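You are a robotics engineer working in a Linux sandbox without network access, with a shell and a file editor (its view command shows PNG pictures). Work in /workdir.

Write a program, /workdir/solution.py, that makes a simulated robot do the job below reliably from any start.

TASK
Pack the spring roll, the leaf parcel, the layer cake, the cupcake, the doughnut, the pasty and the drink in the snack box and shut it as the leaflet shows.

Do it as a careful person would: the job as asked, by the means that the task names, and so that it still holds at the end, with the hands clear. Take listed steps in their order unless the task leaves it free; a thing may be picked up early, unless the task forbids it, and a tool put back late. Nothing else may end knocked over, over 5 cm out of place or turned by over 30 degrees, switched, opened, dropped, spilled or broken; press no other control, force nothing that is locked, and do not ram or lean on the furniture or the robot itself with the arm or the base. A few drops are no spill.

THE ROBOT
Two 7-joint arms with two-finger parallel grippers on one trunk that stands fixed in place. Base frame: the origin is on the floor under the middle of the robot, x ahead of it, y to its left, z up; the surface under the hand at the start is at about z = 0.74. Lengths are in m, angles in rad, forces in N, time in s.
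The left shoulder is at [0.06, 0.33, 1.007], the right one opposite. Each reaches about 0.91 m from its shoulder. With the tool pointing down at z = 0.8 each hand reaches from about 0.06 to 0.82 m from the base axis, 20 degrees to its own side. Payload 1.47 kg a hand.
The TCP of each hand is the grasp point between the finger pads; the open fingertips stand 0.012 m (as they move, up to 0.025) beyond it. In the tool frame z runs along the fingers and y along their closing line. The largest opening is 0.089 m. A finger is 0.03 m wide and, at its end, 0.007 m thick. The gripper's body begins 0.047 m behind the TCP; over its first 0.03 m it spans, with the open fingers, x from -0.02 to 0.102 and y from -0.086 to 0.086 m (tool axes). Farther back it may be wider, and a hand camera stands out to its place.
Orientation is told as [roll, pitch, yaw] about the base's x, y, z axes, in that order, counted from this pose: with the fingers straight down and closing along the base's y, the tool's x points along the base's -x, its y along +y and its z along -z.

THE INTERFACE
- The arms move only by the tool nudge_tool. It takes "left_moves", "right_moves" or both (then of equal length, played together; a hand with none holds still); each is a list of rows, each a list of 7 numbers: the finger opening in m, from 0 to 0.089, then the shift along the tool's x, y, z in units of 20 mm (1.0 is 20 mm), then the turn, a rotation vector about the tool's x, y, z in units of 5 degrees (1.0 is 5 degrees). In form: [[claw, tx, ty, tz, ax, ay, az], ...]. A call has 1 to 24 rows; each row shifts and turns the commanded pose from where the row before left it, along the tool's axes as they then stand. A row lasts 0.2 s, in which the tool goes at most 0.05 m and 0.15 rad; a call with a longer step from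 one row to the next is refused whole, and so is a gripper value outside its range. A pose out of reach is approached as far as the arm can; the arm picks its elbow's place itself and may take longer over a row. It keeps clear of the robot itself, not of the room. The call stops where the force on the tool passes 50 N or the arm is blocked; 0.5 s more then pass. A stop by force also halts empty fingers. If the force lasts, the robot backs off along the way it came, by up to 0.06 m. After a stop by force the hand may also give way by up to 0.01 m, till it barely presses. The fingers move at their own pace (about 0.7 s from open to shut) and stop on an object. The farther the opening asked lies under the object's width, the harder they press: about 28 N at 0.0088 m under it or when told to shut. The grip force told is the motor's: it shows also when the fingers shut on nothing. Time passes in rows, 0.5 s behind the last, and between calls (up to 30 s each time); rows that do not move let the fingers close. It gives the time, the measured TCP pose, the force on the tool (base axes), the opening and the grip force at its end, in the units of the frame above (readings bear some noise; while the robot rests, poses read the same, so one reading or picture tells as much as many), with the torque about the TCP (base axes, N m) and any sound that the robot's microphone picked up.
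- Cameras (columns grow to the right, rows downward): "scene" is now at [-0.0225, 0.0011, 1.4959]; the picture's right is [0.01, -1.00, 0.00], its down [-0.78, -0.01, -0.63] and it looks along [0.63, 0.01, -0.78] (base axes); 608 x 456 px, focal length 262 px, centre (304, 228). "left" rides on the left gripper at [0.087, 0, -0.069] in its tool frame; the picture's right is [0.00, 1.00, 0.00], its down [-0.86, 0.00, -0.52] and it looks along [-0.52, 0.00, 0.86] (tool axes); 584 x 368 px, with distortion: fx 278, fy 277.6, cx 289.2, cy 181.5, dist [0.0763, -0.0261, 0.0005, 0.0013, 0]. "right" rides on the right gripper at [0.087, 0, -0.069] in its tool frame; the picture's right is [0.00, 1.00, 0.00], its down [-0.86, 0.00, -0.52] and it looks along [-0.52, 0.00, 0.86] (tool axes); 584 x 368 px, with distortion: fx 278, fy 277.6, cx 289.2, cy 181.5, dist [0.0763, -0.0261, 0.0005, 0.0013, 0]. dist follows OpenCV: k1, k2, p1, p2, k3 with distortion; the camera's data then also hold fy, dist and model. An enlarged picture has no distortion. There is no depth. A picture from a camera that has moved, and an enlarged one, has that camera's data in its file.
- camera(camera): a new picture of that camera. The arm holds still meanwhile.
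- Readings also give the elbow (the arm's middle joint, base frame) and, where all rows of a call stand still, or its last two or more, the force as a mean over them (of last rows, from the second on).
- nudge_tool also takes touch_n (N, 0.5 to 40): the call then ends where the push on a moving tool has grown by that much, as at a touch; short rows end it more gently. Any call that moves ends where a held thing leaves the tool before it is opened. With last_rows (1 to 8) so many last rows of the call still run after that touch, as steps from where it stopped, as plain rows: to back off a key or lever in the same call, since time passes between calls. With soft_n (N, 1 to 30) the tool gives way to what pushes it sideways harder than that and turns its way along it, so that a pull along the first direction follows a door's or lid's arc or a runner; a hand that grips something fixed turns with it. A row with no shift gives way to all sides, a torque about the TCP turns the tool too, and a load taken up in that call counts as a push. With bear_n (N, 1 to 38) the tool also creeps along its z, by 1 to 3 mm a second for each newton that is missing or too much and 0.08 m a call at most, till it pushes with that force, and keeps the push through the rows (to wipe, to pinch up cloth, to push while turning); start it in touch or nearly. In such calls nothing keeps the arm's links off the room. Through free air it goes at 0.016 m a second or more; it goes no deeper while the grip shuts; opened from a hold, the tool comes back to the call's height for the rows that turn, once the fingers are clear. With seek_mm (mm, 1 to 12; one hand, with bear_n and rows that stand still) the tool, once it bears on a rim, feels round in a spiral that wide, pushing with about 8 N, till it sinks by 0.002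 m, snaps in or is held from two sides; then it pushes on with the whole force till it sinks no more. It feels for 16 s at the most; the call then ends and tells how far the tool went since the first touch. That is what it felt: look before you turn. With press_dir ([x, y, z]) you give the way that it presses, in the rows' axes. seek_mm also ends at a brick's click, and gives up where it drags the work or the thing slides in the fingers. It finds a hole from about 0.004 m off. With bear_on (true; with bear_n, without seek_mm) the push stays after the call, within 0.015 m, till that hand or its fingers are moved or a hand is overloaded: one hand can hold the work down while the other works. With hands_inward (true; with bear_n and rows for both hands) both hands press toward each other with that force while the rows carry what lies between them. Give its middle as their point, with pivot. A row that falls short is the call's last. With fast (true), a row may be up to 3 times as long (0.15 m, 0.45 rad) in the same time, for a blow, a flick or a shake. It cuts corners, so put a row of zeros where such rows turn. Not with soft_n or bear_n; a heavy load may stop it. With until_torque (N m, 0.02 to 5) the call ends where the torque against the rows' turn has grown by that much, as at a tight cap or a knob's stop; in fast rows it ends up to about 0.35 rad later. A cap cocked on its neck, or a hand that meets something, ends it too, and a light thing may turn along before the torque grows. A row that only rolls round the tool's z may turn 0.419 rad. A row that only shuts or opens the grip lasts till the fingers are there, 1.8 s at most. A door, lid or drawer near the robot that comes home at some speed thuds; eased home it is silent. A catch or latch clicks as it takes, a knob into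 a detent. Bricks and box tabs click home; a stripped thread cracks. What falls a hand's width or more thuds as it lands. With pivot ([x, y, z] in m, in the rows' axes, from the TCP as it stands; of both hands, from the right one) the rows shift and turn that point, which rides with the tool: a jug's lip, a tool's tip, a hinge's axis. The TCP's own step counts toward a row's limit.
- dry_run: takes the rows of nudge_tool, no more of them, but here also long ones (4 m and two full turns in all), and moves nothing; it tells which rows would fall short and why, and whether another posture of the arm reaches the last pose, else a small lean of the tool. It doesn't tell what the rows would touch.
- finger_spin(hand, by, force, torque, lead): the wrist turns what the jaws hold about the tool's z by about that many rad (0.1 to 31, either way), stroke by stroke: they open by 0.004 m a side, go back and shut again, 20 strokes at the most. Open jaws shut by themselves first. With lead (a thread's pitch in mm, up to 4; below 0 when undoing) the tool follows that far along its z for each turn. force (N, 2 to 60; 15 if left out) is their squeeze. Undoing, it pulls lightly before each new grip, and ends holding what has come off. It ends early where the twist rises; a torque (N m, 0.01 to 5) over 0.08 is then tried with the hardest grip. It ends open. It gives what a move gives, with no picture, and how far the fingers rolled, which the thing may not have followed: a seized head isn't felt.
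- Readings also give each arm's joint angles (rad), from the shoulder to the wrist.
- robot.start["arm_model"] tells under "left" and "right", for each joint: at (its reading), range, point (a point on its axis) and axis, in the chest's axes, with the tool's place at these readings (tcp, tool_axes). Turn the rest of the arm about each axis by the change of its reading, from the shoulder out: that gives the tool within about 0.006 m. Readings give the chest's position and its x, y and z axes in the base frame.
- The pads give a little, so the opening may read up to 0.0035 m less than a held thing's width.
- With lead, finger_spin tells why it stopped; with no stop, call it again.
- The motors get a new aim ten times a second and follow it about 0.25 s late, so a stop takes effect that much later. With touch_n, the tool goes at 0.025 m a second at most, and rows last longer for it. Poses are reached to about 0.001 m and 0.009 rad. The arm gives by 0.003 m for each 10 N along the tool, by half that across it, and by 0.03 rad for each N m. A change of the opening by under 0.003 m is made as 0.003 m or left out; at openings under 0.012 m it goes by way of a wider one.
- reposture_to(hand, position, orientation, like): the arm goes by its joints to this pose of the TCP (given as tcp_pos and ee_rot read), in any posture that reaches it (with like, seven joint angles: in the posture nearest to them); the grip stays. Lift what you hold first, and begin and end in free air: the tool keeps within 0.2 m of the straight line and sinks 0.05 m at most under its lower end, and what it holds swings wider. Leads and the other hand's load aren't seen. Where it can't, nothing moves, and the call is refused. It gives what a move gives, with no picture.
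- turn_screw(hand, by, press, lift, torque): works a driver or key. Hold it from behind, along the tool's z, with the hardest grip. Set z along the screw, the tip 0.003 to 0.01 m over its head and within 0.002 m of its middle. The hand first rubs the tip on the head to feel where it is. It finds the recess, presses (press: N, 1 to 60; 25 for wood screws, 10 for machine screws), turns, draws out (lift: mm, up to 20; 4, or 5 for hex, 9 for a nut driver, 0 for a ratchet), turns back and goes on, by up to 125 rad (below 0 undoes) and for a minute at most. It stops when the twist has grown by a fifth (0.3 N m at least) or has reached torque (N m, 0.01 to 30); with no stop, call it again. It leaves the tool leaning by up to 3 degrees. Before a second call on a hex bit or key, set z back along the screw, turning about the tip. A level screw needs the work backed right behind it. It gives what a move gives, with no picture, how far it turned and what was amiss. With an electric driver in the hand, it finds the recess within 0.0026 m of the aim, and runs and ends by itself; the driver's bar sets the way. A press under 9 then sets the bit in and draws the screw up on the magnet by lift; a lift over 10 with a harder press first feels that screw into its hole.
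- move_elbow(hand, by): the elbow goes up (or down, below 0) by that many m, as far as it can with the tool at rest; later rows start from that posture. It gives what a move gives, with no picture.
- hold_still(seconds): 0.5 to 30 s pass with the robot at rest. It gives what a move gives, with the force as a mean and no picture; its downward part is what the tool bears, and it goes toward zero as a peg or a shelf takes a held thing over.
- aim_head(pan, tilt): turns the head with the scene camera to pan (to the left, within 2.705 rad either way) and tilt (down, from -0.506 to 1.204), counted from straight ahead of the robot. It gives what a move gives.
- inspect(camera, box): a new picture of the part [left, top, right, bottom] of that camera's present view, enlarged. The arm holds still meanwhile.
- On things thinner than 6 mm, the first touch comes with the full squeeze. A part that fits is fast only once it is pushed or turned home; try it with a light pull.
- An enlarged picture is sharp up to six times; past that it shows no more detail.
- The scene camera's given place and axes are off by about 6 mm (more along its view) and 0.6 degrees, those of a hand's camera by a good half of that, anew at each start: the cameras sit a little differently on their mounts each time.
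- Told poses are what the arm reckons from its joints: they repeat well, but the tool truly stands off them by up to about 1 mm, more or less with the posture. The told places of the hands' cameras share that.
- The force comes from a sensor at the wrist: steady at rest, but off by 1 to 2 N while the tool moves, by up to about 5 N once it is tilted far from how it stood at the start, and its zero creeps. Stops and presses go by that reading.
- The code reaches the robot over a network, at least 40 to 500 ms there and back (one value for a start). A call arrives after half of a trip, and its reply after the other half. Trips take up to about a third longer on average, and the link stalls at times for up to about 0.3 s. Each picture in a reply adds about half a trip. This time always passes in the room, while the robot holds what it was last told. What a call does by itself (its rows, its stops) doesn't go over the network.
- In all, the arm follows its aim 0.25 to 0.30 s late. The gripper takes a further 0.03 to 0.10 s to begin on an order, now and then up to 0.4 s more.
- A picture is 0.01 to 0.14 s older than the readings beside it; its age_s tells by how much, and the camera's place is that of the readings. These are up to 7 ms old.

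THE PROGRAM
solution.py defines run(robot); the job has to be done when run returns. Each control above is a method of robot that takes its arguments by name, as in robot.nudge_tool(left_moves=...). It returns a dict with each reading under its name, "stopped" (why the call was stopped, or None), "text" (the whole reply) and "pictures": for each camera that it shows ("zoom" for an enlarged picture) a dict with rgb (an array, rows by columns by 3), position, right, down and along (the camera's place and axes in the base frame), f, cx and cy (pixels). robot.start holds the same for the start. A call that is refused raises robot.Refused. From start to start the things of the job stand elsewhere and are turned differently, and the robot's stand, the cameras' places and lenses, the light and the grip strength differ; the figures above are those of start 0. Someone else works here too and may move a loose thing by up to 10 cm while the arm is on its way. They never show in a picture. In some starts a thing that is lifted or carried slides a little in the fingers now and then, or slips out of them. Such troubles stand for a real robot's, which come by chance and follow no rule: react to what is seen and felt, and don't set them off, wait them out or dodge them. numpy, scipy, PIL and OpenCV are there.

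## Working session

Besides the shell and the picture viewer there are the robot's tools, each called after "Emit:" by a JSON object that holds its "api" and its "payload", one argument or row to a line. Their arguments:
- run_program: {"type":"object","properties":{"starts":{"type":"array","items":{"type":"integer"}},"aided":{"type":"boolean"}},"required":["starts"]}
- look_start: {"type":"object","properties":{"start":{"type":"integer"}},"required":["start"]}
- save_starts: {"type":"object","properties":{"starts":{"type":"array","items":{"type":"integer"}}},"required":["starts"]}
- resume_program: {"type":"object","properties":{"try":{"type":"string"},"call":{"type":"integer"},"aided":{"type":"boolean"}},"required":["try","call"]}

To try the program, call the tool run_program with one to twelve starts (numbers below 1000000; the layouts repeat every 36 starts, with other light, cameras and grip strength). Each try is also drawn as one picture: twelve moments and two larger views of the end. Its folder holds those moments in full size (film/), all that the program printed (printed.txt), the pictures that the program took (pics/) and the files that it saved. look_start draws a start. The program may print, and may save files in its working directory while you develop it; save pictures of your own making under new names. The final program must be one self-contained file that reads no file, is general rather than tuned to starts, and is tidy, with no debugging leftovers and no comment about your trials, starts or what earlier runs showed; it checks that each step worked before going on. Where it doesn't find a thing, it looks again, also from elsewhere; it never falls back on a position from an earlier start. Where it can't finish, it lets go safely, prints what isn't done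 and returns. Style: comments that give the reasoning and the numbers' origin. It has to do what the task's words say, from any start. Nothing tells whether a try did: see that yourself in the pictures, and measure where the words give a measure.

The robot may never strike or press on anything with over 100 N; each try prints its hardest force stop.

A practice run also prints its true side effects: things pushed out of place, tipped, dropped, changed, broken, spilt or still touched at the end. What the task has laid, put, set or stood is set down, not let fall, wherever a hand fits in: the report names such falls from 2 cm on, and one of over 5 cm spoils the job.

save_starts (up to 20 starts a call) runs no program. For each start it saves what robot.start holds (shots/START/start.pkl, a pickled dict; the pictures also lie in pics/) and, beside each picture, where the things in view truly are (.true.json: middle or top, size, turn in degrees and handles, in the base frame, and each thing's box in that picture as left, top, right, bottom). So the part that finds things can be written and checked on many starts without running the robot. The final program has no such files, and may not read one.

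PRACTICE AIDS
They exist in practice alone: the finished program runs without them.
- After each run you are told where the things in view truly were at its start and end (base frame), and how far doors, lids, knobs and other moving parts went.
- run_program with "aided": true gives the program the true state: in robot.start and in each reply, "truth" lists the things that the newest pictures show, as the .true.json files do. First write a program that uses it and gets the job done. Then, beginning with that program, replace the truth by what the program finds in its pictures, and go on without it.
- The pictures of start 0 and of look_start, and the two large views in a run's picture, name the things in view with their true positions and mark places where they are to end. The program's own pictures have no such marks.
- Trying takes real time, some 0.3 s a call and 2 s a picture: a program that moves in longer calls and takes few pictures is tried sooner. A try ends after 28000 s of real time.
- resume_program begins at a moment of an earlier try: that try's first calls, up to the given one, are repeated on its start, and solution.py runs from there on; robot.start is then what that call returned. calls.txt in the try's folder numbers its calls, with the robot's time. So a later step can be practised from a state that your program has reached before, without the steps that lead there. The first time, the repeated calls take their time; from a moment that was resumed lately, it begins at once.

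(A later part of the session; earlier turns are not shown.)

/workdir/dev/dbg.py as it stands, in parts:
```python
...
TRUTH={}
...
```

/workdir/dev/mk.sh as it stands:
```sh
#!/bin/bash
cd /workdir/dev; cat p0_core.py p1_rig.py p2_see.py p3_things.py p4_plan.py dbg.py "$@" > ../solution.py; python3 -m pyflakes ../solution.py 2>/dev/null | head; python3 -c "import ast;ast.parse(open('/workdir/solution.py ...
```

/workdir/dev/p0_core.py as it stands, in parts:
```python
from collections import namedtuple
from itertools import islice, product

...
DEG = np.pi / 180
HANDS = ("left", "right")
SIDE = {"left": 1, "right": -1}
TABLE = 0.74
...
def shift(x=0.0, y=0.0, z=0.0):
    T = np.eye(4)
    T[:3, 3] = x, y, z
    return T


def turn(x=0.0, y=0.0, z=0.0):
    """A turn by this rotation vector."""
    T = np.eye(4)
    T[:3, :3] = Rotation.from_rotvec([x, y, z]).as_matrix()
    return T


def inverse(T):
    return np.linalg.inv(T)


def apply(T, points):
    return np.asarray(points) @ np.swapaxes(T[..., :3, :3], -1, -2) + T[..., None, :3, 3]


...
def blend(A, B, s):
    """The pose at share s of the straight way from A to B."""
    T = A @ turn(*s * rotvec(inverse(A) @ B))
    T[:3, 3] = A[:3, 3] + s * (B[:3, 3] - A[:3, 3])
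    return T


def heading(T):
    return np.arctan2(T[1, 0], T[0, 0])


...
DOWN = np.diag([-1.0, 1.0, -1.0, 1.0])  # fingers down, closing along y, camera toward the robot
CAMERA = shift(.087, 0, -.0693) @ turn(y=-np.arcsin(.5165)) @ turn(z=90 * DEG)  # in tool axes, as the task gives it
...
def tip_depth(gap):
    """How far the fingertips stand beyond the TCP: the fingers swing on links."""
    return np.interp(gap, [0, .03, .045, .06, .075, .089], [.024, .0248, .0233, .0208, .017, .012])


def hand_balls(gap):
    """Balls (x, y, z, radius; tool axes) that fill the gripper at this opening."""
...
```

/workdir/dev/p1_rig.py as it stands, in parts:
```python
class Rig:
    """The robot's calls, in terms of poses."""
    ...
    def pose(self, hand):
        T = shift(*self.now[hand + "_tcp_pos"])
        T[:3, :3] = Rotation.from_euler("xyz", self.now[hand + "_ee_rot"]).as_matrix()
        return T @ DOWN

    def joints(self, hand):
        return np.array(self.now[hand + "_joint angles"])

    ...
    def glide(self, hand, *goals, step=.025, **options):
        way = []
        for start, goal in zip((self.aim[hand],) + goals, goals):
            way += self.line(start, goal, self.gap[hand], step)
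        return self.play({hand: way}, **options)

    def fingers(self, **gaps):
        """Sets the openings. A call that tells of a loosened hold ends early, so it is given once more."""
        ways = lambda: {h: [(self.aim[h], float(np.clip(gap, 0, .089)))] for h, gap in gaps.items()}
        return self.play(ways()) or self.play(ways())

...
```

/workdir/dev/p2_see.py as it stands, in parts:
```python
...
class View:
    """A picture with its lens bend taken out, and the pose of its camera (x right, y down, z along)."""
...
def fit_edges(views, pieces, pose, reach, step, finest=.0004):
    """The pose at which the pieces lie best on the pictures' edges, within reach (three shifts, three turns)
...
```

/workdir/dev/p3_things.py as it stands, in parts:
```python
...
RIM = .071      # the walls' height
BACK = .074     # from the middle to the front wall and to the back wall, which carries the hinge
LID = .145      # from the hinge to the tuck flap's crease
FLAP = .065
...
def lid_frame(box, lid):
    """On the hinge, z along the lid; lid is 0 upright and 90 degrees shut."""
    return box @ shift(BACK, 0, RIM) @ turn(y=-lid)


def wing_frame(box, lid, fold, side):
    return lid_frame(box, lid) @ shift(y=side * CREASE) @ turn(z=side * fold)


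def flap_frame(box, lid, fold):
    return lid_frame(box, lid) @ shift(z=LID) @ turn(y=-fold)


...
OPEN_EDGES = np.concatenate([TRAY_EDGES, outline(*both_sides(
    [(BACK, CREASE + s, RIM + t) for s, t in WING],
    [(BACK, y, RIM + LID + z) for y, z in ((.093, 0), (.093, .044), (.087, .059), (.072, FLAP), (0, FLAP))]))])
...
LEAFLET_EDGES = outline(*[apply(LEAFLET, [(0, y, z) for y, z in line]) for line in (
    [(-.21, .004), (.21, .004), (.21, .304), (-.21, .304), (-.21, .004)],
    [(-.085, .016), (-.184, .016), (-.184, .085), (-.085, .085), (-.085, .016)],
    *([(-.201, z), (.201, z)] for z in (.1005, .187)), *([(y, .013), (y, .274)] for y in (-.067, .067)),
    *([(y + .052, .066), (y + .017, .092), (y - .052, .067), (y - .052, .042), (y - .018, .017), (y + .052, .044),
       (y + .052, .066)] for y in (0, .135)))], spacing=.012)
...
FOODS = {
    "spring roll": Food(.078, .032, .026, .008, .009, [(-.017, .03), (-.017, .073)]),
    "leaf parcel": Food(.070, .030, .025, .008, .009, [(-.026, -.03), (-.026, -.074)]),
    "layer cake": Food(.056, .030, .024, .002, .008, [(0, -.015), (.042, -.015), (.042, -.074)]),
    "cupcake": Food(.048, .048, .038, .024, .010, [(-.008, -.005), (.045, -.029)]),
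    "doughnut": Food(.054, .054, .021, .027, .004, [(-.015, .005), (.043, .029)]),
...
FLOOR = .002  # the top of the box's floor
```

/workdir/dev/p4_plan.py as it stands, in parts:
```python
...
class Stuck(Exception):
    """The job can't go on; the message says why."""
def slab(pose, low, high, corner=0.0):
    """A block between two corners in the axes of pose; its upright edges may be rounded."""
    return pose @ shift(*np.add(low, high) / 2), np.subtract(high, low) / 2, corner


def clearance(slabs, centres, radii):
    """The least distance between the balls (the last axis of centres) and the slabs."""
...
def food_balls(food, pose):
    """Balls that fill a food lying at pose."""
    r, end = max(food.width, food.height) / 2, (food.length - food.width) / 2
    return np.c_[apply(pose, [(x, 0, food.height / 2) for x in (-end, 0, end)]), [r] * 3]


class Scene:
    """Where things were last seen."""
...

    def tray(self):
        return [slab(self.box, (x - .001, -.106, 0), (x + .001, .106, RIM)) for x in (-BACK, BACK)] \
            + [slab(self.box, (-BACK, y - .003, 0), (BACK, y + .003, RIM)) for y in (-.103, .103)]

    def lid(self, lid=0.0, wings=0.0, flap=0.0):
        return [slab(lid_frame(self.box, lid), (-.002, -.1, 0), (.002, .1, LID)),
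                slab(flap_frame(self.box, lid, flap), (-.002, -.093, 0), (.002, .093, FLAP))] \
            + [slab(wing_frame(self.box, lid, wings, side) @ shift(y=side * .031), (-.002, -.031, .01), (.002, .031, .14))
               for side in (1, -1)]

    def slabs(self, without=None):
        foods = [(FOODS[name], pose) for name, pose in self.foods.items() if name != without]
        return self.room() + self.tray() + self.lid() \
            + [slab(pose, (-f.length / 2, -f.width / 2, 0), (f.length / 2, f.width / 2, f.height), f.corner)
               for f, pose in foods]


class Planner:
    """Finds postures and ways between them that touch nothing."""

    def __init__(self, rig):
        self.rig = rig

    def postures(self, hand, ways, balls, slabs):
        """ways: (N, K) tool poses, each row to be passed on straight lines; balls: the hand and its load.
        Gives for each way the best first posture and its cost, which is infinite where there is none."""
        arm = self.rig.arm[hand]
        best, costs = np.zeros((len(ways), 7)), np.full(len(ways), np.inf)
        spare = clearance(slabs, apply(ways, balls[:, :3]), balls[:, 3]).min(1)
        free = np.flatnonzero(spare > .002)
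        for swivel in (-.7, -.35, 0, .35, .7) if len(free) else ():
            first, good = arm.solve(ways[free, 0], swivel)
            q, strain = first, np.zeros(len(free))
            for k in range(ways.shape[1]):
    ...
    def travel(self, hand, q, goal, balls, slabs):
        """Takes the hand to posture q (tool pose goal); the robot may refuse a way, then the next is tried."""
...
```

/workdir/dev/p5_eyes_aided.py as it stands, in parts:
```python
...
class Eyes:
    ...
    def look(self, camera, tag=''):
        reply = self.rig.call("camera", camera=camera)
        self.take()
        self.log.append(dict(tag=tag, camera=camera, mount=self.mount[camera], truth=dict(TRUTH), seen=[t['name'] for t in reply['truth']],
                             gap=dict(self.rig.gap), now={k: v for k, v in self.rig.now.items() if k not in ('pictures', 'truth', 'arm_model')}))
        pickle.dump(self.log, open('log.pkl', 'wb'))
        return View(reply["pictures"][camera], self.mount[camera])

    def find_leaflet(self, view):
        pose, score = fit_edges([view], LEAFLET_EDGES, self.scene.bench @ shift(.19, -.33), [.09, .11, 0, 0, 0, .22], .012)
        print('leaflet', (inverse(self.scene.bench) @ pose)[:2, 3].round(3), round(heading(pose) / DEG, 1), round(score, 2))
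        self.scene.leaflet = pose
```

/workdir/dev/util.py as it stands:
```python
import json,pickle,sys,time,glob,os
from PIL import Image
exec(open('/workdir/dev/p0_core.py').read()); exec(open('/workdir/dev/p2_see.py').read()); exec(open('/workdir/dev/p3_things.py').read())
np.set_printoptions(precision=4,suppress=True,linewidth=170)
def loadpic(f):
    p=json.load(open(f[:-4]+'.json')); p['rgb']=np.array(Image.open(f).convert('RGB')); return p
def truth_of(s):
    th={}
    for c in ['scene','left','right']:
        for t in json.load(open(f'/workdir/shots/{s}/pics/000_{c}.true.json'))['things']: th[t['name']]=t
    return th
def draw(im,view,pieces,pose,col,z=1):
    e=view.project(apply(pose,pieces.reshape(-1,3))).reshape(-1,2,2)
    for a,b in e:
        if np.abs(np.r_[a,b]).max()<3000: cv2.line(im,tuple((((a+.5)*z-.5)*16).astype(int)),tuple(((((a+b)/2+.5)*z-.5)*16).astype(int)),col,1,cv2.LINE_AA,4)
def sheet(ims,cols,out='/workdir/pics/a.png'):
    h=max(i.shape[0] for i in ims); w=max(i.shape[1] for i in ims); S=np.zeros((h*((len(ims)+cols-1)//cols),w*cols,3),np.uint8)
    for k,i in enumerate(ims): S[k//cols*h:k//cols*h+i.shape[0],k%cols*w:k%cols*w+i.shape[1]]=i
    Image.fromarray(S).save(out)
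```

Emit:
{"api": "run_program", "payload": {
  "starts": [0,1],
  "aided": true
}}

```text
start 0: the program ran to its end; ended at 6 s after 5 calls; force stops 0; side effects: none; picture: runs/016_start0/film.png
truly, at the start (base frame, m): snack box inside top [0.559, 0.01, 0.742], turned -90.0 degrees; leaf parcel middle [0.616, -0.289, 0.752], turned 133.0 degrees; layer cake middle [0.405, 0.012, 0.752], turned -6.0 degrees; cupcake middle [0.68, 0.166, 0.759], turned 106.0 degrees; doughnut middle [0.412, 0.246, 0.751], turned 123.0 degrees; pasty middle [0.771, 0.176, 0.75], turned -172.0 degrees; drink middle [0.583, 0.369, 0.76], turned -113.0 degrees; snack box middle [0.555, 0.01, 0.741], turned -90.0 degrees; snack box left lid wing middle [0.629, 0.135, 0.886], turned to 0.0 degrees (shut 90.0, open 0.0); snack box left wall top middle [0.555, 0.114, 0.811], turned to 90.0 degrees (shut 90.0, open 0.0); snack box left front ear middle [0.515, 0.114, 0.774], turned to 89.6 degrees (shut 90.0, open 0.0); snack box tuck flap middle [0.629, 0.01, 0.988], turned to 0.0 degrees (shut 90.0, open 0.0); snack box left outer wall middle [0.555, 0.116, 0.776], turned to 89.6 degrees (shut 90.0, open 0.0); snack box left inner wall middle [0.555, 0.111, 0.776], turned to 90.0 degrees (shut 90.0, open 0.0); snack box right wall top middle [0.555, -0.094, 0.811], turned to 90.0 degrees (shut 90.0, open 0.0); snack box right lid wing middle [0.629, -0.115, 0.886], turned to 0.0 degrees (shut 90.0, open 0.0)
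truly, at the end (base frame, m): spring roll middle [0.767, -0.047, 0.753], turned -1.0 degrees; snack box inside top [0.559, 0.01, 0.742], turned -90.0 degrees; leaf parcel middle [0.616, -0.289, 0.752], turned 133.0 degrees; layer cake middle [0.405, 0.012, 0.752], turned -6.0 degrees; cupcake middle [0.68, 0.166, 0.759], turned 106.0 degrees; doughnut middle [0.412, 0.246, 0.751], turned 123.0 degrees; pasty middle [0.771, 0.176, 0.75], turned -172.0 degrees; drink middle [0.583, 0.369, 0.76], turned -113.0 degrees; snack box middle [0.555, 0.01, 0.741], turned -90.0 degrees; snack box left lid wing middle [0.629, 0.135, 0.886], turned to 0.0 degrees (shut 90.0, open 0.0); snack box tuck flap middle [0.629, 0.01, 0.988], turned to 0.0 degrees (shut 90.0, open 0.0); snack box left wall top middle [0.555, 0.114, 0.811], turned to 90.0 degrees (shut 90.0, open 0.0); snack box right lid wing middle [0.629, -0.115, 0.886], turned to 0.0 degrees (shut 90.0, open 0.0); snack box lid middle [0.629, 0.01, 0.883], turned to 0.0 degrees (shut 90.0, open 0.0); snack box left outer wall middle [0.555, 0.116, 0.776], turned to 89.6 degrees (shut 90.0, open 0.0); snack box left inner wall middle [0.555, 0.111, 0.776], turned to 90.0 degrees (shut 90.0, open 0.0)
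truly, parts that move: snack box left lid wing turns from 90 (shut) to 0 (open) degrees: 0 at the start, 0 to 0 on the way, 0 at the end; snack box left wall top turns from 90 (shut) to 0 (open) degrees: 90 at the start, 90 to 90 on the way, 90 at the end; snack box left front ear turns from 90 (shut) to 0 (open) degrees: 89.6 at the start, 89.6 to 89.6 on the way, 89.6 at the end; snack box tuck flap turns from 90 (shut) to 0 (open) degrees: 0 at the start, 0 to 0 on the way, 0 at the end; snack box left outer wall turns from 90 (shut) to 0 (open) degrees: 89.6 at the start, 89.6 to 89.6 on the way, 89.6 at the end; snack box left inner wall turns from 90 (shut) to 0 (open) degrees: 90 at the start, 90 to 90 on the way, 90 at the end; snack box right wall top turns from 90 (shut) to 0 (open) degrees: 90 at the start, 90 to 90 on the way, 90 at the end; snack box right lid wing turns from 90 (shut) to 0 (open) degrees: 0 at the start, 0 to 0 on the way, 0 at the end
leaflet [ 0.157 -0.376] 4.9 0.34
7 5.2 -90.0

start 1: the program ran to its end; ended at 15 s after 12 calls; force stops 0; side effects: none; picture: runs/016_start1/film.png
truly, at the start (base frame, m): spring roll middle [0.433, -0.181, 0.753], turned 71.0 degrees; snack box inside top [0.559, -0.04, 0.742], turned -90.0 degrees; layer cake middle [0.61, -0.259, 0.752], turned -161.0 degrees; cupcake middle [0.638, 0.123, 0.759], turned 105.0 degrees; pasty middle [0.411, -0.002, 0.75], turned -65.0 degrees; drink middle [0.482, 0.2, 0.76], turned 30.0 degrees; snack box middle [0.555, -0.04, 0.741], turned -90.0 degrees; snack box right lid wing middle [0.629, -0.164, 0.886], turned to 0.0 degrees (shut 90.0, open 0.0); snack box right wall top middle [0.555, -0.144, 0.811], turned to 90.0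 degrees (shut 90.0, open 0.0); snack box tuck flap middle [0.629, -0.04, 0.988], turned to 0.0 degrees (shut 90.0, open 0.0); snack box right front ear middle [0.515, -0.143, 0.774], turned to 89.6 degrees (shut 90.0, open 0.0); snack box right outer wall middle [0.555, -0.146, 0.776], turned to 89.6 degrees (shut 90.0, open 0.0); snack box right inner wall middle [0.555, -0.141, 0.776], turned to 90.0 degrees (shut 90.0, open 0.0); snack box lid middle [0.629, -0.04, 0.883], turned to 0.0 degrees (shut 90.0, open 0.0); snack box left lid wing middle [0.628, 0.085, 0.886], turned to 0.0 degrees (shut 90.0, open 0.0); snack box left wall top middle [0.555, 0.064, 0.811], turned to 90.0 degrees (shut 90.0, open 0.0)
truly, at the end (base frame, m): spring roll middle [0.433, -0.181, 0.753], turned 71.0 degrees; snack box inside top [0.559, -0.04, 0.742], turned -90.0 degrees; leaf parcel middle [0.682, -0.099, 0.752], turned -134.0 degrees; layer cake middle [0.61, -0.259, 0.752], turned -161.0 degrees; cupcake middle [0.638, 0.123, 0.759], turned 105.0 degrees; doughnut middle [0.727, 0.026, 0.751], turned -50.0 degrees; pasty middle [0.411, -0.002, 0.75], turned -65.0 degrees; drink middle [0.482, 0.2, 0.76], turned 30.0 degrees; snack box middle [0.555, -0.04, 0.741], turned -90.0 degrees; snack box right lid wing middle [0.629, -0.164, 0.886], turned to 0.0 degrees (shut 90.0, open 0.0); snack box tuck flap middle [0.629, -0.04, 0.988], turned to 0.0 degrees (shut 90.0, open 0.0); snack box lid middle [0.629, -0.04, 0.883], turned to 0.0 degrees (shut 90.0, open 0.0); snack box back wall middle [0.629, -0.04, 0.776], turned to 90.0 degrees (shut 90.0, open 0.0); snack box left front ear middle [0.515, 0.064, 0.774], turned to 89.6 degrees (shut 90.0, open 0.0); snack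 box left lid wing middle [0.628, 0.085, 0.886], turned to 0.0 degrees (shut 90.0, open 0.0); snack box right wall top middle [0.555, -0.144, 0.811], turned to 90.0 degrees (shut 90.0, open 0.0)
truly, parts that move: snack box right lid wing turns from 90 (shut) to 0 (open) degrees: 0 at the start, 0 to 0 on the way, 0 at the end; snack box right wall top turns from 90 (shut) to 0 (open) degrees: 90 at the start, 90 to 90 on the way, 90 at the end; snack box tuck flap turns from 90 (shut) to 0 (open) degrees: 0 at the start, 0 to 0 on the way, 0 at the end; snack box right front ear turns from 90 (shut) to 0 (open) degrees: 89.6 at the start, 89.6 to 89.6 on the way, 89.6 at the end; snack box right outer wall turns from 90 (shut) to 0 (open) degrees: 89.6 at the start, 89.6 to 89.6 on the way, 89.6 at the end; snack box right inner wall turns from 90 (shut) to 0 (open) degrees: 90 at the start, 90 to 90 on the way, 90 at the end; snack box lid turns from 90 (shut) to 0 (open) degrees: 0 at the start, 0 to 0 on the way, 0 at the end; snack box left lid wing turns from 90 (shut) to 0 (open) degrees: 0 at the start, 0 to 0 on the way, 0 at the end
leaflet [ 0.211 -0.378] -0.7 0.32
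more (0.2, 0.02) False
more (-0.15, -0.22) True
more (-0.15, 0.22) True
more (0.2, -0.1) True
7 14.5 -90.0
```

```bash
cd /workdir/dev; cat > p6a_grasps.py <<'E'


def grips(food):
    """Ways to hold a food: tool poses in its axes, the widths between the fingers, and how ill each one suits."""
    found = []
    if food.length == food.width:
        choices = [(yaw, 0, food.width) for yaw in range(0, 360, 15)]
    else:
        choices = [(yaw, roll, food.width) for yaw in (0, 180) for roll in (0, -10, 10, -20, 20)]
        choices += [(yaw, 0, food.length) for yaw in (90, 270)]
    for (yaw, roll, width), pitch in product(choices, (0, -10, 10, -20, 20, -30, 30, -40, 40, -50, 50)):
        T = turn(z=yaw * DEG) @ turn(y=pitch * DEG) @ turn(x=roll * DEG) @ DOWN
        # The pads' middle line goes through the food's middle, and their lowest corner is at the height of tips.
        lowest = .003 if roll else food.tips
        tips = lowest + .016 * abs(T[2, 0]) + (width / 2 + .012) * abs(T[2, 1])
        pads = (tips + food.height) / 2
        T[:3, 3] = [0, 0, pads] + T[:3, 2] * ((tips - pads) / T[2, 2] - tip_depth(width))
        found.append((T, width, abs(pitch) / 40 + abs(roll) / 12 + 1.5 * (width > food.width)))
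    return map(np.array, zip(*found))
E
cat > t6.py <<'E'
from util import *
for f in ('p1_rig','p4_plan','p6a_grasps'): exec(open(f+'.py').read())
class R: pass
def mk(s):
    r=R(); r.start=pickle.load(open(f'/workdir/shots/{s}/start.pkl','rb')); return Rig(r)
def options(plan,scene,name):
    food=FOODS[name]; G,W,C=grips(food); pose=scene.foods[name]; sl=scene.slabs(name); out={}
    for h in HANDS:
        cost=np.full(len(G),np.inf); direct=cost.copy()
        for w in set(W):
            k=np.flatnonzero(W==w); T=pose@G[k]
            ways=np.stack([T@shift(z=-.09),T@shift(z=-.045),T,shift(z=.05)@T],1)
            q,c=plan.postures(h,ways,hand_balls(min(.089,w+.022)),sl); cost[k]=c+C[k]
        out[h]=cost
    return G,W,out
def desc(G,W,i):
    e=Rotation.from_matrix((G[i]@DOWN)[:3,:3]).as_euler('xyz',degrees=True); return 'r%d p%d y%d w%d'%(*e.round(),W[i]*1000)
if __name__=='__main__':
  extra={0:{'spring roll':(.767,-.047,-1)},1:{'leaf parcel':(.682,-.099,-134),'doughnut':(.727,.026,-50)}}
  t0=time.time(); n=0
  for s in range(36):
    rig=mk(s); plan=Planner(rig); th=truth_of(s); b=th['snack box']['centre']; sc=Scene(shift(b[0],b[1],TABLE))
    v=View(rig.now['pictures']['scene']); B,_=fit_edges([v],OPEN_EDGES,sc.box,[.03,.03,0,0,0,.02],.006)
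    L,_=fit_edges([v],LEAFLET_EDGES,B@shift(.19,-.33),[.07,.08,0,0,0,.2],.012); sc.leaflet=sc.box@inverse(B)@L
    for nme in FOODS:
        if nme in th: sc.foods[nme]=shift(*th[nme]['centre'][:2],TABLE)@turn(z=th[nme]['yaw']*DEG)
    for nme,(x,y,a) in extra.get(s,{}).items(): sc.foods[nme]=shift(x,y,TABLE)@turn(z=a*DEG)
    for nme in FOODS:
        if nme not in sc.foods: continue
        G,W,o=options(plan,sc,nme); h=min(o,key=lambda h:o[h].min()); i=o[h].argmin(); n+=1
        if o[h][i]>1.3: print(s,nme,(inverse(sc.box)@sc.foods[nme])[:2,3].round(2),h,desc(G,W,i),'%.2f'%o[h][i],np.isfinite(o[h]).sum())
        del sc.foods[nme]
  print(n,time.time()-t0)
E
python3 t6.py
```

```text
0 spring roll [ 0.21 -0.06] left r0 p0 y0 w32 inf 0
0 cupcake [0.12 0.16] left r0 p-10 y120 w48 1.44 13
0 pasty [0.22 0.17] left r10 p0 y0 w32 2.01 18
1 leaf parcel [ 0.13 -0.06] left r0 p0 y0 w30 inf 0
1 cupcake [0.08 0.16] left r0 p-40 y150 w48 1.62 13
1 doughnut [0.17 0.07] left r0 p-40 y-45 w54 2.34 3
1 pasty [-0.14  0.04] right r10 p0 y0 w32 2.07 60
2 doughnut [0.16 0.12] left r0 p-40 y-75 w54 2.35 2
2 pasty [ 0.14 -0.1 ] left r0 p0 y0 w32 inf 0
3 leaf parcel [ 0.11 -0.15] right r20 p10 y180 w30 3.24 6
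3 layer cake [0.17 0.08] left r20 p10 y180 w30 3.23 2
4 cupcake [0.3  0.23] left r0 p40 y-90 w48 1.97 10
5 leaf parcel [ 0.09 -0.16] right r0 p-30 y90 w70 3.56 1
6 leaf parcel [ 0.17 -0.13] right r20 p-20 y0 w30 4.87 3
7 pasty [0.24 0.19] left r10 p0 y180 w32 2.02 15
8 leaf parcel [ 0.12 -0.16] right r-20 p-20 y0 w30 3.33 1
8 pasty [0.05 0.19] left r0 p10 y0 w32 1.90 37
9 spring roll [ 0.05 -0.18] right r0 p-30 y90 w78 3.32 5
9 cupcake [ 0.16 -0.1 ] left r0 p0 y0 w48 inf 0
10 spring roll [ 0.08 -0.19] right r0 p-30 y90 w78 2.93 17
10 drink [0.28 0.2 ] left r0 p-40 y105 w55 1.55 12
11 spring roll [ 0.1  -0.17] right r10 p10 y0 w32 3.02 9
11 drink [0.15 0.1 ] left r0 p-50 y75 w55 3.85 2
12 spring roll [ 0.13 -0.09] left r0 p0 y0 w32 inf 0
12 pasty [-0.11  0.32] left r-10 p0 y180 w32 2.06 50
13 cupcake [0.05 0.17] left r0 p-30 y0 w48 1.44 32
14 layer cake [0.17 0.13] left r20 p0 y0 w30 2.96 1
14 pasty [-0.07  0.18] left r10 p0 y180 w32 2.04 66
15 spring roll [ 0.06 -0.18] right r0 p-30 y-90 w78 3.13 14
15 pasty [0.17 0.14] left r-10 p-10 y180 w32 2.30 6
16 cupcake [0.15 0.12] left r0 p50 y-15 w48 2.38 4
16 doughnut [0.26 0.16] left r0 p20 y-90 w54 1.40 17
17 leaf parcel [0.09 0.16] left r0 p-30 y180 w30 2.43 4
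17 layer cake [ 0.07 -0.19] right r0 p-20 y180 w30 1.65 32
17 doughnut [0.29 0.25] left r0 p-40 y45 w54 2.02 11
17 pasty [-0.05  0.32] left r0 p20 y0 w32 1.54 54
18 doughnut [0.24 0.12] left r0 p30 y-30 w54 1.62 8
18 pasty [0.18 0.34] left r-10 p-10 y0 w32 2.20 15
19 spring roll [-0.12  0.09] left r0 p-20 y180 w32 2.26 51
19 pasty [0.3 0.2] left r0 p40 y180 w32 2.05 13
20 leaf parcel [-0.13 -0.  ] right r-10 p0 y180 w30 2.06 43
21 doughnut [0.23 0.12] left r0 p40 y150 w54 1.93 3
22 pasty [-0.09  0.16] left r0 p-30 y0 w32 1.92 64
23 spring roll [-0.06 -0.17] right r0 p-20 y180 w32 1.47 65
24 spring roll [-0.05 -0.19] right r0 p-10 y0 w32 1.35 66
24 leaf parcel [0.13 0.09] left r0 p0 y0 w30 inf 0
25 leaf parcel [ 0.09 -0.17] right r10 p20 y0 w30 2.65 7
26 leaf parcel [ 0.07 -0.2 ] right r0 p20 y180 w30 2.15 35
26 doughnut [0.13 0.13] left r0 p0 y0 w54 inf 0
26 pasty [0.22 0.32] left r-20 p0 y0 w32 2.97 7
28 pasty [0.16 0.12] left r0 p0 y0 w32 inf 0
29 leaf parcel [-0.05 -0.14] right r0 p-30 y-90 w70 3.40 30
29 layer cake [ 0.07 -0.17] right r0 p-30 y-90 w56 3.17 3
29 doughnut [0.19 0.12] left r0 p-20 y-90 w54 1.31 12
30 pasty [0.1  0.17] left r20 p-10 y0 w32 3.10 7
31 leaf parcel [ 0.14 -0.14] left r0 p0 y0 w30 inf 0
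31 layer cake [ 0.06 -0.16] right r0 p-30 y0 w30 2.05 16
32 layer cake [ 0.17 -0.13] right r-10 p10 y0 w30 2.42 5
32 doughnut [0.13 0.13] left r0 p0 y0 w54 inf 0
33 leaf parcel [ 0.11 -0.18] right r0 p50 y0 w30 3.17 20
34 leaf parcel [ 0.08 -0.18] right r0 p50 y0 w30 2.86 23
35 spring roll [ 0.06 -0.18] right r0 p20 y0 w32 2.81 26
35 layer cake [ 0.13 -0.19] right r-10 p-20 y0 w30 2.64 19
219 64.59266090393066
```

```bash
cd /workdir/dev; python3 - <<'E'
s=open('p4_plan.py').read()
old=s[s.index("    def tray(self):"):s.index("class Planner")]
new='''    def tray(self):
        return [slab(self.box, (x - .001, -.106, 0), (x + .001, .106, RIM)) for x in (-BACK, BACK)] \\
            + [slab(self.box, (-BACK, y - .003, 0), (BACK, y + .003, RIM)) for y in (-.103, .103)]

    def lid(self, lid=0.0, wings=0.0, flap=0.0):
        return [slab(lid_frame(self.box, lid), (-.002, -.1, 0), (.002, .1, LID)),
                slab(flap_frame(self.box, lid, flap), (-.002, -.093, 0), (.002, .093, FLAP))] \\
            + [slab(wing_frame(self.box, lid, wings, side) @ shift(y=side * .031), (-.002, -.031, .01), (.002, .031, .14))
               for side in (1, -1)]

    def food_slabs(self, without=None):
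        foods = [(FOODS[name], pose) for name, pose in self.foods.items() if name != without]
        return [slab(pose, (-f.length / 2, -f.width / 2, 0), (f.length / 2, f.width / 2, f.height), f.corner)
                for f, pose in foods]

    def slabs(self, without=None):
        return self.room() + self.tray() + self.lid() + self.food_slabs(without)

    def in_box(self, name):
        """The food's pose in box axes if it lies in the box, else None."""
        pose = inverse(self.box) @ self.foods[name]
        return pose if abs(pose[0, 3]) < BACK and abs(pose[1, 3]) < .1 else None

    def with_box(self, box):
        """The scene as it would be with the box, and what is in it, at another place."""
        other = copy(self)
        other.box = box
        other.foods = {name: pose if self.in_box(name) is None else box @ self.in_box(name)
                       for name, pose in self.foods.items()}
        return other


'''
s=s.replace(old,new)
open('p4_plan.py','w').write(s)
s=open('p0_core.py').read()
s=s.replace("from itertools","from copy import copy\nfrom itertools")
open('p0_core.py','w').write(s)
E
cat > p6_pack.py <<'E'


# ---------------------------------------------------------------- the job

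class Hands:
    """Moves that the packing and the shutting share."""

    def __init__(self, rig, eyes):
        self.rig, self.eyes, self.scene, self.plan = rig, eyes, eyes.scene, Planner(rig)

    def go(self, hand, ways, balls, slabs, costs=0.0, load=np.zeros((0, 4))):
        """Takes the hand to the first pose of the cheapest of the ways that it can follow; gives its number."""
        postures, strain = self.plan.postures(hand, ways, balls, slabs)
        costs = costs + strain + .1 * np.abs(postures - self.rig.joints(hand)).max(1)
        moving = np.r_[hand_balls(self.rig.gap[hand]), load]
        for best in np.argsort(costs)[:4]:
            if np.isfinite(costs[best]) and self.plan.travel(hand, postures[best], ways[best, 0], moving, slabs):
                return best
        return None

    def look_at(self, hand, point, far, yaws=range(0, 360, 30), tag=''):
        """A picture of the point from about so far off, with the box not in between; None if there's no such place."""
        choices = np.array(list(product(yaws, (0, -20, 15), (1, .8, 1.2))))
        poses = np.array([shift(*point) @ turn(z=yaw * DEG) @ turn(y=pitch * DEG) @ DOWN
                          @ shift(*-CAMERA[:3, 3] - share * far * CAMERA[:3, 2]) for yaw, pitch, share in choices])
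        sight = point + np.linspace(.1, 1, 60)[:, None] * ((poses @ CAMERA)[:, None, :3, 3] - point)
        costs = np.where(clearance(self.scene.lid() + self.scene.tray(), sight, 0) > .008, 0, np.inf)
        costs += np.abs(choices[:, 1]) / 100 + np.abs(choices[:, 2] - 1)
        wide = hand_balls(self.rig.gap[hand]) + [0, 0, 0, .025]
        if self.go(hand, poses[:, None], wide, self.scene.slabs(), costs) is not None:
            return self.eyes.look(hand, tag)

    def make_way(self, hand):
        """Draws the other hand back to its own side, over the table's near edge."""
        other = HANDS[hand == "left"]
        x, y, _ = self.rig.pose(other)[:3, 3]
        if x < .36 and SIDE[other] * y > .31:
            return
        poses = np.array([shift(.33, SIDE[other] * y, 1.02) @ turn(z=yaw * DEG) @ DOWN
                          for y in (.36, .32) for yaw in range(0, 360, 45)])
        if self.go(other, poses[:, None], hand_balls(self.rig.gap[other]), self.scene.slabs()) is None:
            raise Stuck(f"the {other} arm finds no way back")

    def slide_box(self, place):
        """Pinches the top of a side wall (these are double, and stiff lengthwise) and slides the box to place."""
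        holds = [(hand, side, shift(-.025, side * .103, RIM - .02) @ turn(y=pitch * DEG) @ DOWN @ shift(z=-tip_depth(0)))
                 for hand in HANDS for side in (1, -1) for pitch in (0, -10)]

        def way(hold):
            return np.array([[shift(z=.07) @ self.scene.box @ hold] + [blend(self.scene.box, place, s) @ hold for s in (0, .5, 1)]])

        slabs, balls = self.scene.room() + self.scene.food_slabs(), hand_balls(.035)
        costs = [self.plan.postures(hand, way(hold), balls, slabs)[1][0] + .3 * (side != SIDE[hand]) for hand, side, hold in holds]
        hand, _, hold = holds[np.argmin(costs)]
        self.make_way(hand)
        self.rig.fingers(**{hand: .035})
        postures, cost = self.plan.postures(hand, way(hold), balls, slabs)
        if not (np.isfinite(cost[0]) and self.plan.travel(hand, postures[0], way(hold)[0, 0], balls, self.scene.slabs())):
            raise Stuck("no hand gets to the box's side")
        self.eyes.look(hand, 'box')
        self.rig.glide(hand, *way(hold)[0, :2], step=.02)
        self.rig.fingers(**{hand: 0})
        print('  wall', self.rig.now[hand + '_width'], self.rig.now[hand + '_finger_force'])
        self.rig.glide(hand, place @ hold, step=.01)
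        self.rig.fingers(**{hand: .035})
        moved = self.scene.with_box(self.rig.aim[hand] @ inverse(hold))
        self.scene.box, self.scene.foods = moved.box, moved.foods
        self.rig.glide(hand, shift(z=.07) @ self.rig.aim[hand])
        self.eyes.look(hand, 'box')
        print('  box off', (inverse(place) @ self.scene.box)[:2, 3].round(3), round(heading(inverse(place) @ self.scene.box) / DEG, 1))


Grip = namedtuple("Grip", "pose yaw width cost")


def grips(food):
    """Ways to hold a food: the tool's pose in its axes, the width between the fingers, and how ill it suits."""
    if food.length == food.width:
        choices = [(yaw, 0, food.width) for yaw in range(0, 360, 15)]
    else:
        choices = [(yaw, roll, food.width) for yaw in (0, 180) for roll in (0, -10, 10, -18, 18)]
        choices += [(yaw, 0, food.length) for yaw in (90, 270)]
    for (yaw, roll, width), pitch in product(choices, (0, -10, 10, -20, 20, -30, 30, -40, 40)):
        T = turn(z=yaw * DEG) @ turn(y=pitch * DEG) @ turn(x=roll * DEG) @ DOWN
        # The pads' middle line goes through the food's middle, and their lowest corner is at the height of tips.
        tips = (.003 if roll else food.tips) + .016 * abs(T[2, :2] @ [0, 0] + np.sin(pitch * DEG)) + (width / 2 + .012) * abs(T[2, 1])
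        pads = (tips + food.height) / 2
        T[:3, 3] = [0, 0, pads] + T[:3, 2] * ((tips - pads) / T[2, 2] - tip_depth(width))
        yield Grip(T, yaw * DEG, width, abs(pitch) / 50 + (roll / 12) ** 2 + 2 * (width > food.width))


SLACK = .022    # the fingers' opening beyond the food's width on the way down
LOOSE = .008    # and on letting go
HOVER = .095    # how high over its place a food travels: the rim and a finger's width


class Packer(Hands):
    def survey(self):
        at = lambda *p: apply(self.scene.bench, [p])[0]
        self.eyes.find_leaflet(self.look_at("right", at(.17, -.27, .03), .45, yaws=(0, 20, -20), tag='survey'))
        self.look_at("left", at(.12, .18, 0), .4, tag='survey')
        self.eyes.look("scene", 'survey')
        for point in ((.2, .06), (.2, -.1), (-.15, -.22), (-.15, .22), (.25, .3), (-.2, 0)):
            if len(self.scene.foods) == len(FOODS):
                break
            hand = "left" if point[1] >= 0 else "right"
            self.look_at(hand, at(*point, 0), .33, tag='survey')

    # -- choosing

    @staticmethod
    def pick_way(tool):
        return [tool @ shift(z=-.08), tool @ shift(z=-.04), tool, shift(z=.04) @ tool]

    @staticmethod
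    def put_way(tool):
        return [shift(z=HOVER) @ tool, shift(z=HOVER / 2) @ tool, tool]

    def spot(self, scene, name, grip):
        """The food's pose where it is set down in the box, with the camera toward the robot."""
        return scene.box @ shift(*FOODS[name].spots[0], FLOOR) @ turn(z=-grip.yaw)

    def choose_grip(self, scene, name, among=None):
        """All (cost, hand, grip, whether it can go straight into the box), the best first."""
        slabs, found = scene.slabs(name), []
        options = among or list(product(HANDS, grips(FOODS[name])))
        for hand, width in {(hand, grip.width) for hand, grip in options}:
            some = [grip for h, grip in options if (h, grip.width) == (hand, width)]
            ways = np.array([self.pick_way(scene.foods[name] @ grip.pose) for grip in some])
            costs = self.plan.postures(hand, ways, hand_balls(min(width + SLACK, .089)), slabs)[1]
            some = [(cost + grip.cost, grip) for cost, grip in zip(costs, some) if np.isfinite(cost)]
            if some:
                ways = np.array([self.put_way(self.spot(scene, name, grip) @ grip.pose) for _, grip in some])
                costs = self.plan.postures(hand, ways, hand_balls(min(width + LOOSE, .089)), slabs)[1]
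                for (cost, grip), put in zip(some, costs):
                    straight = np.isfinite(put) and grip.cost < .3
                    found.append((cost + 1.2 * (not straight), hand, grip, straight))
        return sorted(found, key=lambda option: option[0])

    def make_room(self, name, worst):
        """Where the lid keeps the hand off a food, the box is slid aside, if that costs less than worst."""
        scene = self.scene
        boxless = scene.with_box(shift(z=-1) @ scene.box)
        among = [(hand, grip) for _, hand, grip, _ in self.choose_grip(boxless, name)[:40]]
        loose = [other for other in scene.foods if scene.in_box(other) is None]
        places = []
        for du, dv in product(np.arange(0, -.21, -.04), np.arange(-.12, .13, .04)):
            place = scene.bench @ shift(du, dv)
            swept = [slab(blend(scene.box, place, s), (-BACK, -.106, 0), (BACK, .106, RIM)) for s in np.linspace(0, 1, 9)]
            balls = {other: food_balls(FOODS[other], scene.foods[other]) for other in loose}
            now = {other: clearance(swept[:1], b[:, :3], b[:, 3]) for other, b in balls.items()}
            blocking = [other for other, b in balls.items() if clearance(swept[1:], b[:, :3], b[:, 3]) < min(.012, now[other])]
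            wings = apply(place, [(BACK, -.16, z) for z in (RIM + .06, RIM + .12)])
            if place[0, 3] > .39 and name not in blocking and clearance(scene.room(), wings, 0) > .02:
                places.append((.7 + 4 * np.linalg.norm((place - scene.box)[:2, 3]) + 1.2 * len(blocking), place, swept, blocking))
        best = None
        for cost, place, swept, blocking in sorted(places, key=lambda p: p[0]):
            if among and cost + .7 < worst:
                options = self.choose_grip(scene.with_box(place), name, among)
                if options and cost + options[0][0] < worst and all(self.choose_grip(scene, other) for other in blocking):
                    worst, best = cost + options[0][0], (place, swept, blocking)
        return best

    # -- doing

    def hold(self, hand, name, width):
        """Closes gently."""
        gap = width + .004
        for _ in range(6):
            self.rig.fingers(**{hand: gap})
            now = self.rig.now
            print('   gap %.4f w %.4f f %.1f' % (gap, now[hand + '_width'], now[hand + '_finger_force']), end=';')
            if now[hand + '_finger_force'] > 2.2:
                print()
                return True
            gap -= .0031
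        print()
        return False

    def pick(self, name, hand, grip):
        rig, scene = self.rig, self.scene
        self.make_way(hand)
        gap = min(grip.width + SLACK, .089)
        rig.fingers(**{hand: gap})
        way = self.pick_way(scene.foods[name] @ grip.pose)
        postures, cost = self.plan.postures(hand, np.array([way]), hand_balls(gap), scene.slabs(name))
        if not self.plan.travel(hand, postures[0], way[0], hand_balls(gap), scene.slabs()):
            raise Stuck('no route to ' + name)
        before = scene.foods[name]
        self.eyes.look(hand, 'pre ' + name)
        if np.linalg.norm((scene.foods[name] - before)[:2, 3]) > .01:
            print('  moved')
            return False
        way = self.pick_way(scene.foods[name] @ grip.pose)
        rig.glide(hand, way[0], way[2], step=.02)
        self.eyes.look(hand, 'at ' + name)
        if np.linalg.norm((scene.foods[name] - before)[:2, 3]) > .012:
            print('  moved late')
        elif self.hold(hand, name, grip.width):
            rig.glide(hand, way[3], step=.015)
            self.eyes.look(hand, 'held ' + name)
            return True
        rig.fingers(**{hand: gap})
        rig.glide(hand, way[0])
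        return False

    def put(self, name, hand, grip, places, costs=0.0, keep_free=()):
        rig, scene = self.rig, self.scene
        load = food_balls(FOODS[name], inverse(grip.pose))
        gap = min(grip.width + LOOSE, .089)
        ways = np.array([self.put_way(place @ grip.pose) for place in places])
        best = self.go(hand, ways, hand_balls(gap), scene.slabs(name), costs, load)
        if best is None:
            raise Stuck('nowhere to put ' + name)
        self.eyes.look(hand, 'over ' + name)
        t = TRUTH[name]
        print('  in hand', ((inverse(rig.aim[hand]) @ np.r_[t['centre'], 1])[:3] - (inverse(grip.pose) @ [0, 0, FOODS[name].height / 2, 1])[:3]).round(4), t['tilt'], rig.now[hand + '_finger_force'])
        tool = ways[best, -1]
        rig.glide(hand, shift(z=.012) @ tool, step=.02)
        rig.glide(hand, shift(z=-.002) @ tool, step=.003, touch_n=2)
        rig.fingers(**{hand: gap})
        rig.glide(hand, ways[best, 0])
        self.eyes.look(hand, 'put ' + name)

    def set_aside(self, name, hand, grip, keep_free=()):
        """Sets the food down on the open table, where an upright hand can take it."""
        scene = self.scene
        spots = np.array([shift(x, y, TABLE) for x in np.arange(.32, .63, .05) for y in np.arange(-.35, .36, .05)])
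        slabs = scene.slabs(name)[1:] + list(keep_free)
        room = clearance(slabs, spots[:, None, :3, 3] + [[0, 0, .03], [0, 0, .12]], np.array([.04, .07]))
        room[(inverse(scene.bench) @ spots)[:, 0, 3] < -.29] = 0  # the table's edge
        room[np.abs((inverse(scene.box) @ spots)[:, :2, 3]).max(1) < .11] = 0
        costs = np.linalg.norm(spots[:, :2, 3] - [.42, .1 * SIDE[hand]], axis=1) * 3 + .02 / np.clip(room, 1e-4, .06)
        some = np.argsort(costs)[:10]
        turns = [turn(z=yaw * DEG) for yaw in range(0, 360, 30)]
        self.put(name, hand, grip, [spots[i] @ T for i in some for T in turns], np.repeat(costs[some], len(turns)))

    def push(self, name, goal):
        """Pushes a food over the box's floor to goal (box axes)."""
        rig, scene, food = self.rig, self.scene, FOODS[name]
        start = scene.in_box(name)[:2, 3]
        way = np.subtract(goal, start)
        if food.length == food.width:  # between the edges of two fingers, which keep it on course
            yaw, gap = np.arctan2(way[1], way[0]), .026
            behind = way / np.linalg.norm(way) * (np.sqrt(food.width ** 2 - gap ** 2) / 2 + .016)
        elif way[0] > abs(way[1]):  # at its end, with the fingers' edges
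            yaw, gap, behind, goal = 0, .013, np.array([food.length / 2 + .016, 0]), (goal[0], start[1])
        else:  # at its side, with a finger's back; at this opening the knuckles pass over the rim
            yaw, gap, behind, goal = 0, .042, np.array([0, np.sign(way[1]) * (food.width / 2 + .021 + .009)]), (start[0], goal[1])
        ways, costs = [], []
        for pitch, short in product((0, -6, -12), (0, .005, .01, .015) if gap > .04 else (0,)):
            def tool(spot, pitch=pitch, short=short):
                return scene.box @ shift(spot[0] - short, spot[1], .011) @ turn(z=yaw) @ turn(y=pitch * DEG) @ DOWN @ shift(z=-tip_depth(gap))
            first = tool(start - behind * (1 + .008 / np.linalg.norm(behind)))
            ways.append([shift(z=HOVER) @ first, first, tool(goal - behind)])
            costs.append(short * 100 - pitch / 100)
        ways, slabs = np.array(ways), scene.slabs(name)
        totals = {hand: self.plan.postures(hand, ways, hand_balls(gap), slabs)[1] + costs + .5 * (np.linalg.norm((rig.pose(hand) - ways[0, 0])[:3, 3]) > .15) for hand in HANDS}
        hand = min(totals, key=lambda h: totals[h].min())
        if not np.isfinite(totals[hand].min()):
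            print('  no push', clearance(slabs, apply(ways, hand_balls(gap)[:, :3]), hand_balls(gap)[:, 3]).round(3).tolist())
            return False
        self.make_way(hand)
        best = self.go(hand, ways, hand_balls(gap), slabs, np.array(costs))
        rig.fingers(**{hand: gap})
        rig.glide(hand, ways[best, 1], step=.02)
        rig.glide(hand, ways[best, 2], step=.007)
        back = blend(ways[best, 2], ways[best, 1], .005 / np.linalg.norm((ways[best, 2] - ways[best, 1])[:3, 3]))
        rig.glide(hand, back, shift(z=HOVER) @ back)
        self.eyes.look(hand, 'pushed ' + name)
        self.tell(name, 'pushed(%d) to %s' % (best, np.round(goal, 3)))
        return True

    def tell(self, name, tag):
        P = inverse(self.scene.box) @ self.scene.foods[name]
        B = inverse(self.scene.bench) @ self.scene.box
        print('  ', tag, P[:2, 3].round(3), round(heading(P) / DEG), 'tilt', TRUTH[name]['tilt'], 'box', B[:2, 3].round(3), round(heading(B) / DEG, 1), 't', self.rig.now['t'])

    def pack(self, name):
        scene = self.scene
        for _ in range(8):
            if scene.in_box(name) is not None:
                self.tell(name, 'set')
                for goal in FOODS[name].spots[1:]:
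                    self.push(name, goal)
                return
            options = self.choose_grip(scene, name)
            room = self.make_room(name, options[0][0] if options else 9) if not options or options[0][0] > 2.8 else None
            if room:
                place, swept, blocking = room
                print(name, 'room', (inverse(scene.bench) @ place)[:2, 3].round(2), blocking)
                if blocking:
                    _, hand, grip, _ = self.choose_grip(scene, blocking[0])[0]
                    if self.pick(blocking[0], hand, grip):
                        self.set_aside(blocking[0], hand, grip, swept)
                else:
                    self.slide_box(place)
                continue
            if not options:
                raise Stuck(f"no hand gets at the {name}")
            cost, hand, grip, straight = options[0]
            print(name, hand, '%.1f %.1f' % (cost, grip.cost), straight)
            if self.pick(name, hand, grip):
                if straight:
                    self.put(name, hand, grip, [self.spot(scene, name, grip)])
                else:
                    self.set_aside(name, hand, grip)
        raise Stuck(name)
E
sed -i 's/abs(T\[2, :2\] @ \[0, 0\] + np.sin(pitch \* DEG))/abs(np.sin(pitch * DEG))/' p6_pack.py
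cat > e7.py <<'E'

def run(robot):
    rig=Rig(robot); eyes=Eyes(rig); P=Packer(rig,eyes)
    P.survey()
    pickle.dump((P.scene.box,P.scene.leaflet,P.scene.foods),open('scene.pkl','wb'))
    try:
        for n in FOODS: P.pack(n)
    except Stuck as e: print('STUCK',e)
    for h in HANDS: P.make_way(h)
E
./mk.sh p5_eyes_aided.py p6_pack.py e7.py
```

```text
(no output)
```

Emit:
{"api": "run_program", "payload": {
  "starts": [13],
  "aided": true
}}

```text
start 13: the program ran to its end; ended at 198 s after 140 calls; force stops 0; side effects: snack layers broken; snack doughnut is still touched; picture: runs/017_start13/film.png
truly, at the start (base frame, m): spring roll middle [0.371, -0.185, 0.753], turned 52.0 degrees; snack box inside top [0.559, -0.04, 0.742], turned -90.0 degrees; leaf parcel middle [0.332, -0.297, 0.752], turned -12.0 degrees; layer cake middle [0.569, -0.237, 0.752], turned -27.0 degrees; cupcake middle [0.602, 0.13, 0.759], turned -55.0 degrees; doughnut middle [0.708, 0.122, 0.751], turned -118.0 degrees; pasty middle [0.51, 0.17, 0.75], turned -20.0 degrees; drink middle [0.748, 0.289, 0.76], turned 67.0 degrees; snack box middle [0.555, -0.04, 0.741], turned -90.0 degrees; snack box tuck flap middle [0.629, -0.04, 0.988], turned to 0.0 degrees (shut 90.0, open 0.0); snack box right lid wing middle [0.629, -0.164, 0.886], turned to 0.0 degrees (shut 90.0, open 0.0); snack box right wall top middle [0.555, -0.144, 0.811], turned to 90.0 degrees (shut 90.0, open 0.0); snack box left lid wing middle [0.628, 0.085, 0.886], turned to 0.0 degrees (shut 90.0, open 0.0); snack box lid middle [0.629, -0.04, 0.883], turned to 0.0 degrees (shut 90.0, open 0.0); snack box right front ear middle [0.515, -0.143, 0.774], turned to 89.6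 degrees (shut 90.0, open 0.0); snack box left wall top middle [0.555, 0.064, 0.811], turned to 90.0 degrees (shut 90.0, open 0.0)
truly, at the end (base frame, m): spring roll middle [0.538, 0.037, 0.755], turned 0.0 degrees; snack box inside top [0.559, -0.04, 0.742], turned -90.0 degrees; leaf parcel middle [0.53, -0.119, 0.754], turned 1.0 degrees; layer cake middle [0.598, -0.056, 0.754], turned -1.0 degrees; cupcake middle [0.547, -0.045, 0.761], turned 120.0 degrees; doughnut middle [0.33, 0.32, 1.001], turned -105.0 degrees; pasty middle [0.51, 0.17, 0.75], turned -20.0 degrees; drink middle [0.748, 0.289, 0.76], turned 67.0 degrees; snack box middle [0.555, -0.04, 0.741], turned -90.0 degrees; short teal divider middle [0.485, 0.455, 0.768], turned -90.0 degrees; long white divider middle [0.525, 0.455, 0.768], turned -90.0 degrees; snack box right wall top middle [0.555, -0.144, 0.811], turned to 89.9 degrees (shut 90.0, open 0.0); snack box right front ear middle [0.515, -0.143, 0.774], turned to 89.6 degrees (shut 90.0, open 0.0); divider rack middle [0.525, 0.455, 0.75], turned -90.0 degrees; snack box right lid wing middle [0.629, -0.164, 0.886], turned to 0.0 degrees (shut 90.0, open 0.0); long white divider middle [0.565, 0.455, 0.768], turned -90.0 degrees
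truly, parts that move: snack box tuck flap turns from 90 (shut) to 0 (open) degrees: 0 at the start, 0 to 0 on the way, -0 at the end; snack box right lid wing turns from 90 (shut) to 0 (open) degrees: 0 at the start, 0 to 0 on the way, 0 at the end; snack box right wall top turns from 90 (shut) to 0 (open) degrees: 90 at the start, 89.9 to 90 on the way, 89.9 at the end; snack box left lid wing turns from 90 (shut) to 0 (open) degrees: 0 at the start, 0 to 0 on the way, 0 at the end; snack box lid turns from 90 (shut) to 0 (open) degrees: 0 at the start, 0 to 0 on the way, -0 at the end; snack box right front ear turns from 90 (shut) to 0 (open) degrees: 89.6 at the start, 89.6 to 89.6 on the way, 89.6 at the end; snack box left wall top turns from 90 (shut) to 0 (open) degrees: 90 at the start, 89.9 to 90 on the way, 89.9 at the end; snack box right outer wall turns from 90 (shut) to 0 (open) degrees: 89.6 at the start, 89.6 to 89.6 on the way, 89.6 at the end
er cake right 1.1 0.0 True
   gap 0.0340 w 0.0336 f 0.1;   gap 0.0309 w 0.0304 f 0.0;   gap 0.0278 w 0.0280 f 1.4;   !! t=93 stopped in row 1 (right hand): the held thing left the tool; the commanded pose is now the measured one
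   gap 0.0247 w 0.0253 f 0.8;   !! t=96 stopped in row 1 (right hand): the held thing left the tool; the commanded pose is now the measured one
   gap 0.0216 w 0.0224 f 1.3;   !! t=98 stopped in row 1 (right hand): the held thing left the tool; the commanded pose is now the measured one
   !! t=100 stopped in row 1 (right hand): the held thing left the tool; the commanded pose is now the measured one
   gap 0.0185 w 0.0195 f 3.3;
  in hand [0.    0.    0.001] 0 2.0
   !! t=108 stopped in row 5 (right hand): the force on the tool changed by as much as was asked; the commanded pose now lies on the row's line, as far along as the tool got
   set [ 0.    -0.016] 0 tilt 0 box [0. 0.] 0.0 t 111.1
   pushed(0) to [ 0.042 -0.016] [ 0.041 -0.015] 0 tilt 0 box [0. 0.] 0.0 t 119.8
  no push [[-0.02, -0.02, -0.02], [-0.025, -0.025, -0.025], [-0.024, -0.024, -0.024], [-0.019, -0.019, -0.019], [-0.021, -0.021, -0.021], [-0.016, -0.016, -0.016], [-0.011, -0.011, -0.011], [-0.006, -0.007, -0.006], [-0.007, -0.007, -0.007], [-0.002, -0.003, -0.002], [0.003, -0.006, 0.001], [0.008, -0.007, 0.001]]
cupcake left 2.5 0.6 False
   gap 0.0520 w 0.0520 f 0.1;   gap 0.0489 w 0.0488 f 0.1;   gap 0.0458 w 0.0448 f 1.1;   gap 0.0427 w 0.0429 f 1.9;   gap 0.0396 w 0.0408 f 3.7;
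  in hand [ 0.0005 -0.      0.0009] 0 4.4
   !! t=146 stopped in row 5 (left hand): the force on the tool changed by as much as was asked; the commanded pose now lies on the row's line, as far along as the tool got
cupcake left 0.7 0.0 True
   gap 0.0520 w 0.0520 f 0.0;   gap 0.0489 w 0.0493 f 0.1;   !! t=160 stopped in row 1 (left hand): the held thing left the tool; the commanded pose is now the measured one
   gap 0.0458 w 0.0464 f 0.7;   gap 0.0427 w 0.0424 f 2.6;
  in hand [0.    0.    0.001] 0 2.3
   !! t=171 stopped in row 5 (left hand): the force on the tool changed by as much as was asked; the commanded pose now lies on the row's line, as far along as the tool got
   set [-0.008 -0.005] 120 tilt 0 box [0. 0.] 0.0 t 174.1
  no push [[0.036, -0.005, -0.004], [0.034, -0.005, -0.004], [0.033, -0.007, -0.004]]
doughnut left 2.2 0.2 False
   gap 0.0580 w 0.0579 f 0.1;   gap 0.0549 w 0.0552 f 0.0;   gap 0.0518 w 0.0477 f 0.1;   gap 0.0487 w 0.0488 f 2.3;
STUCK nowhere to put doughnut
```

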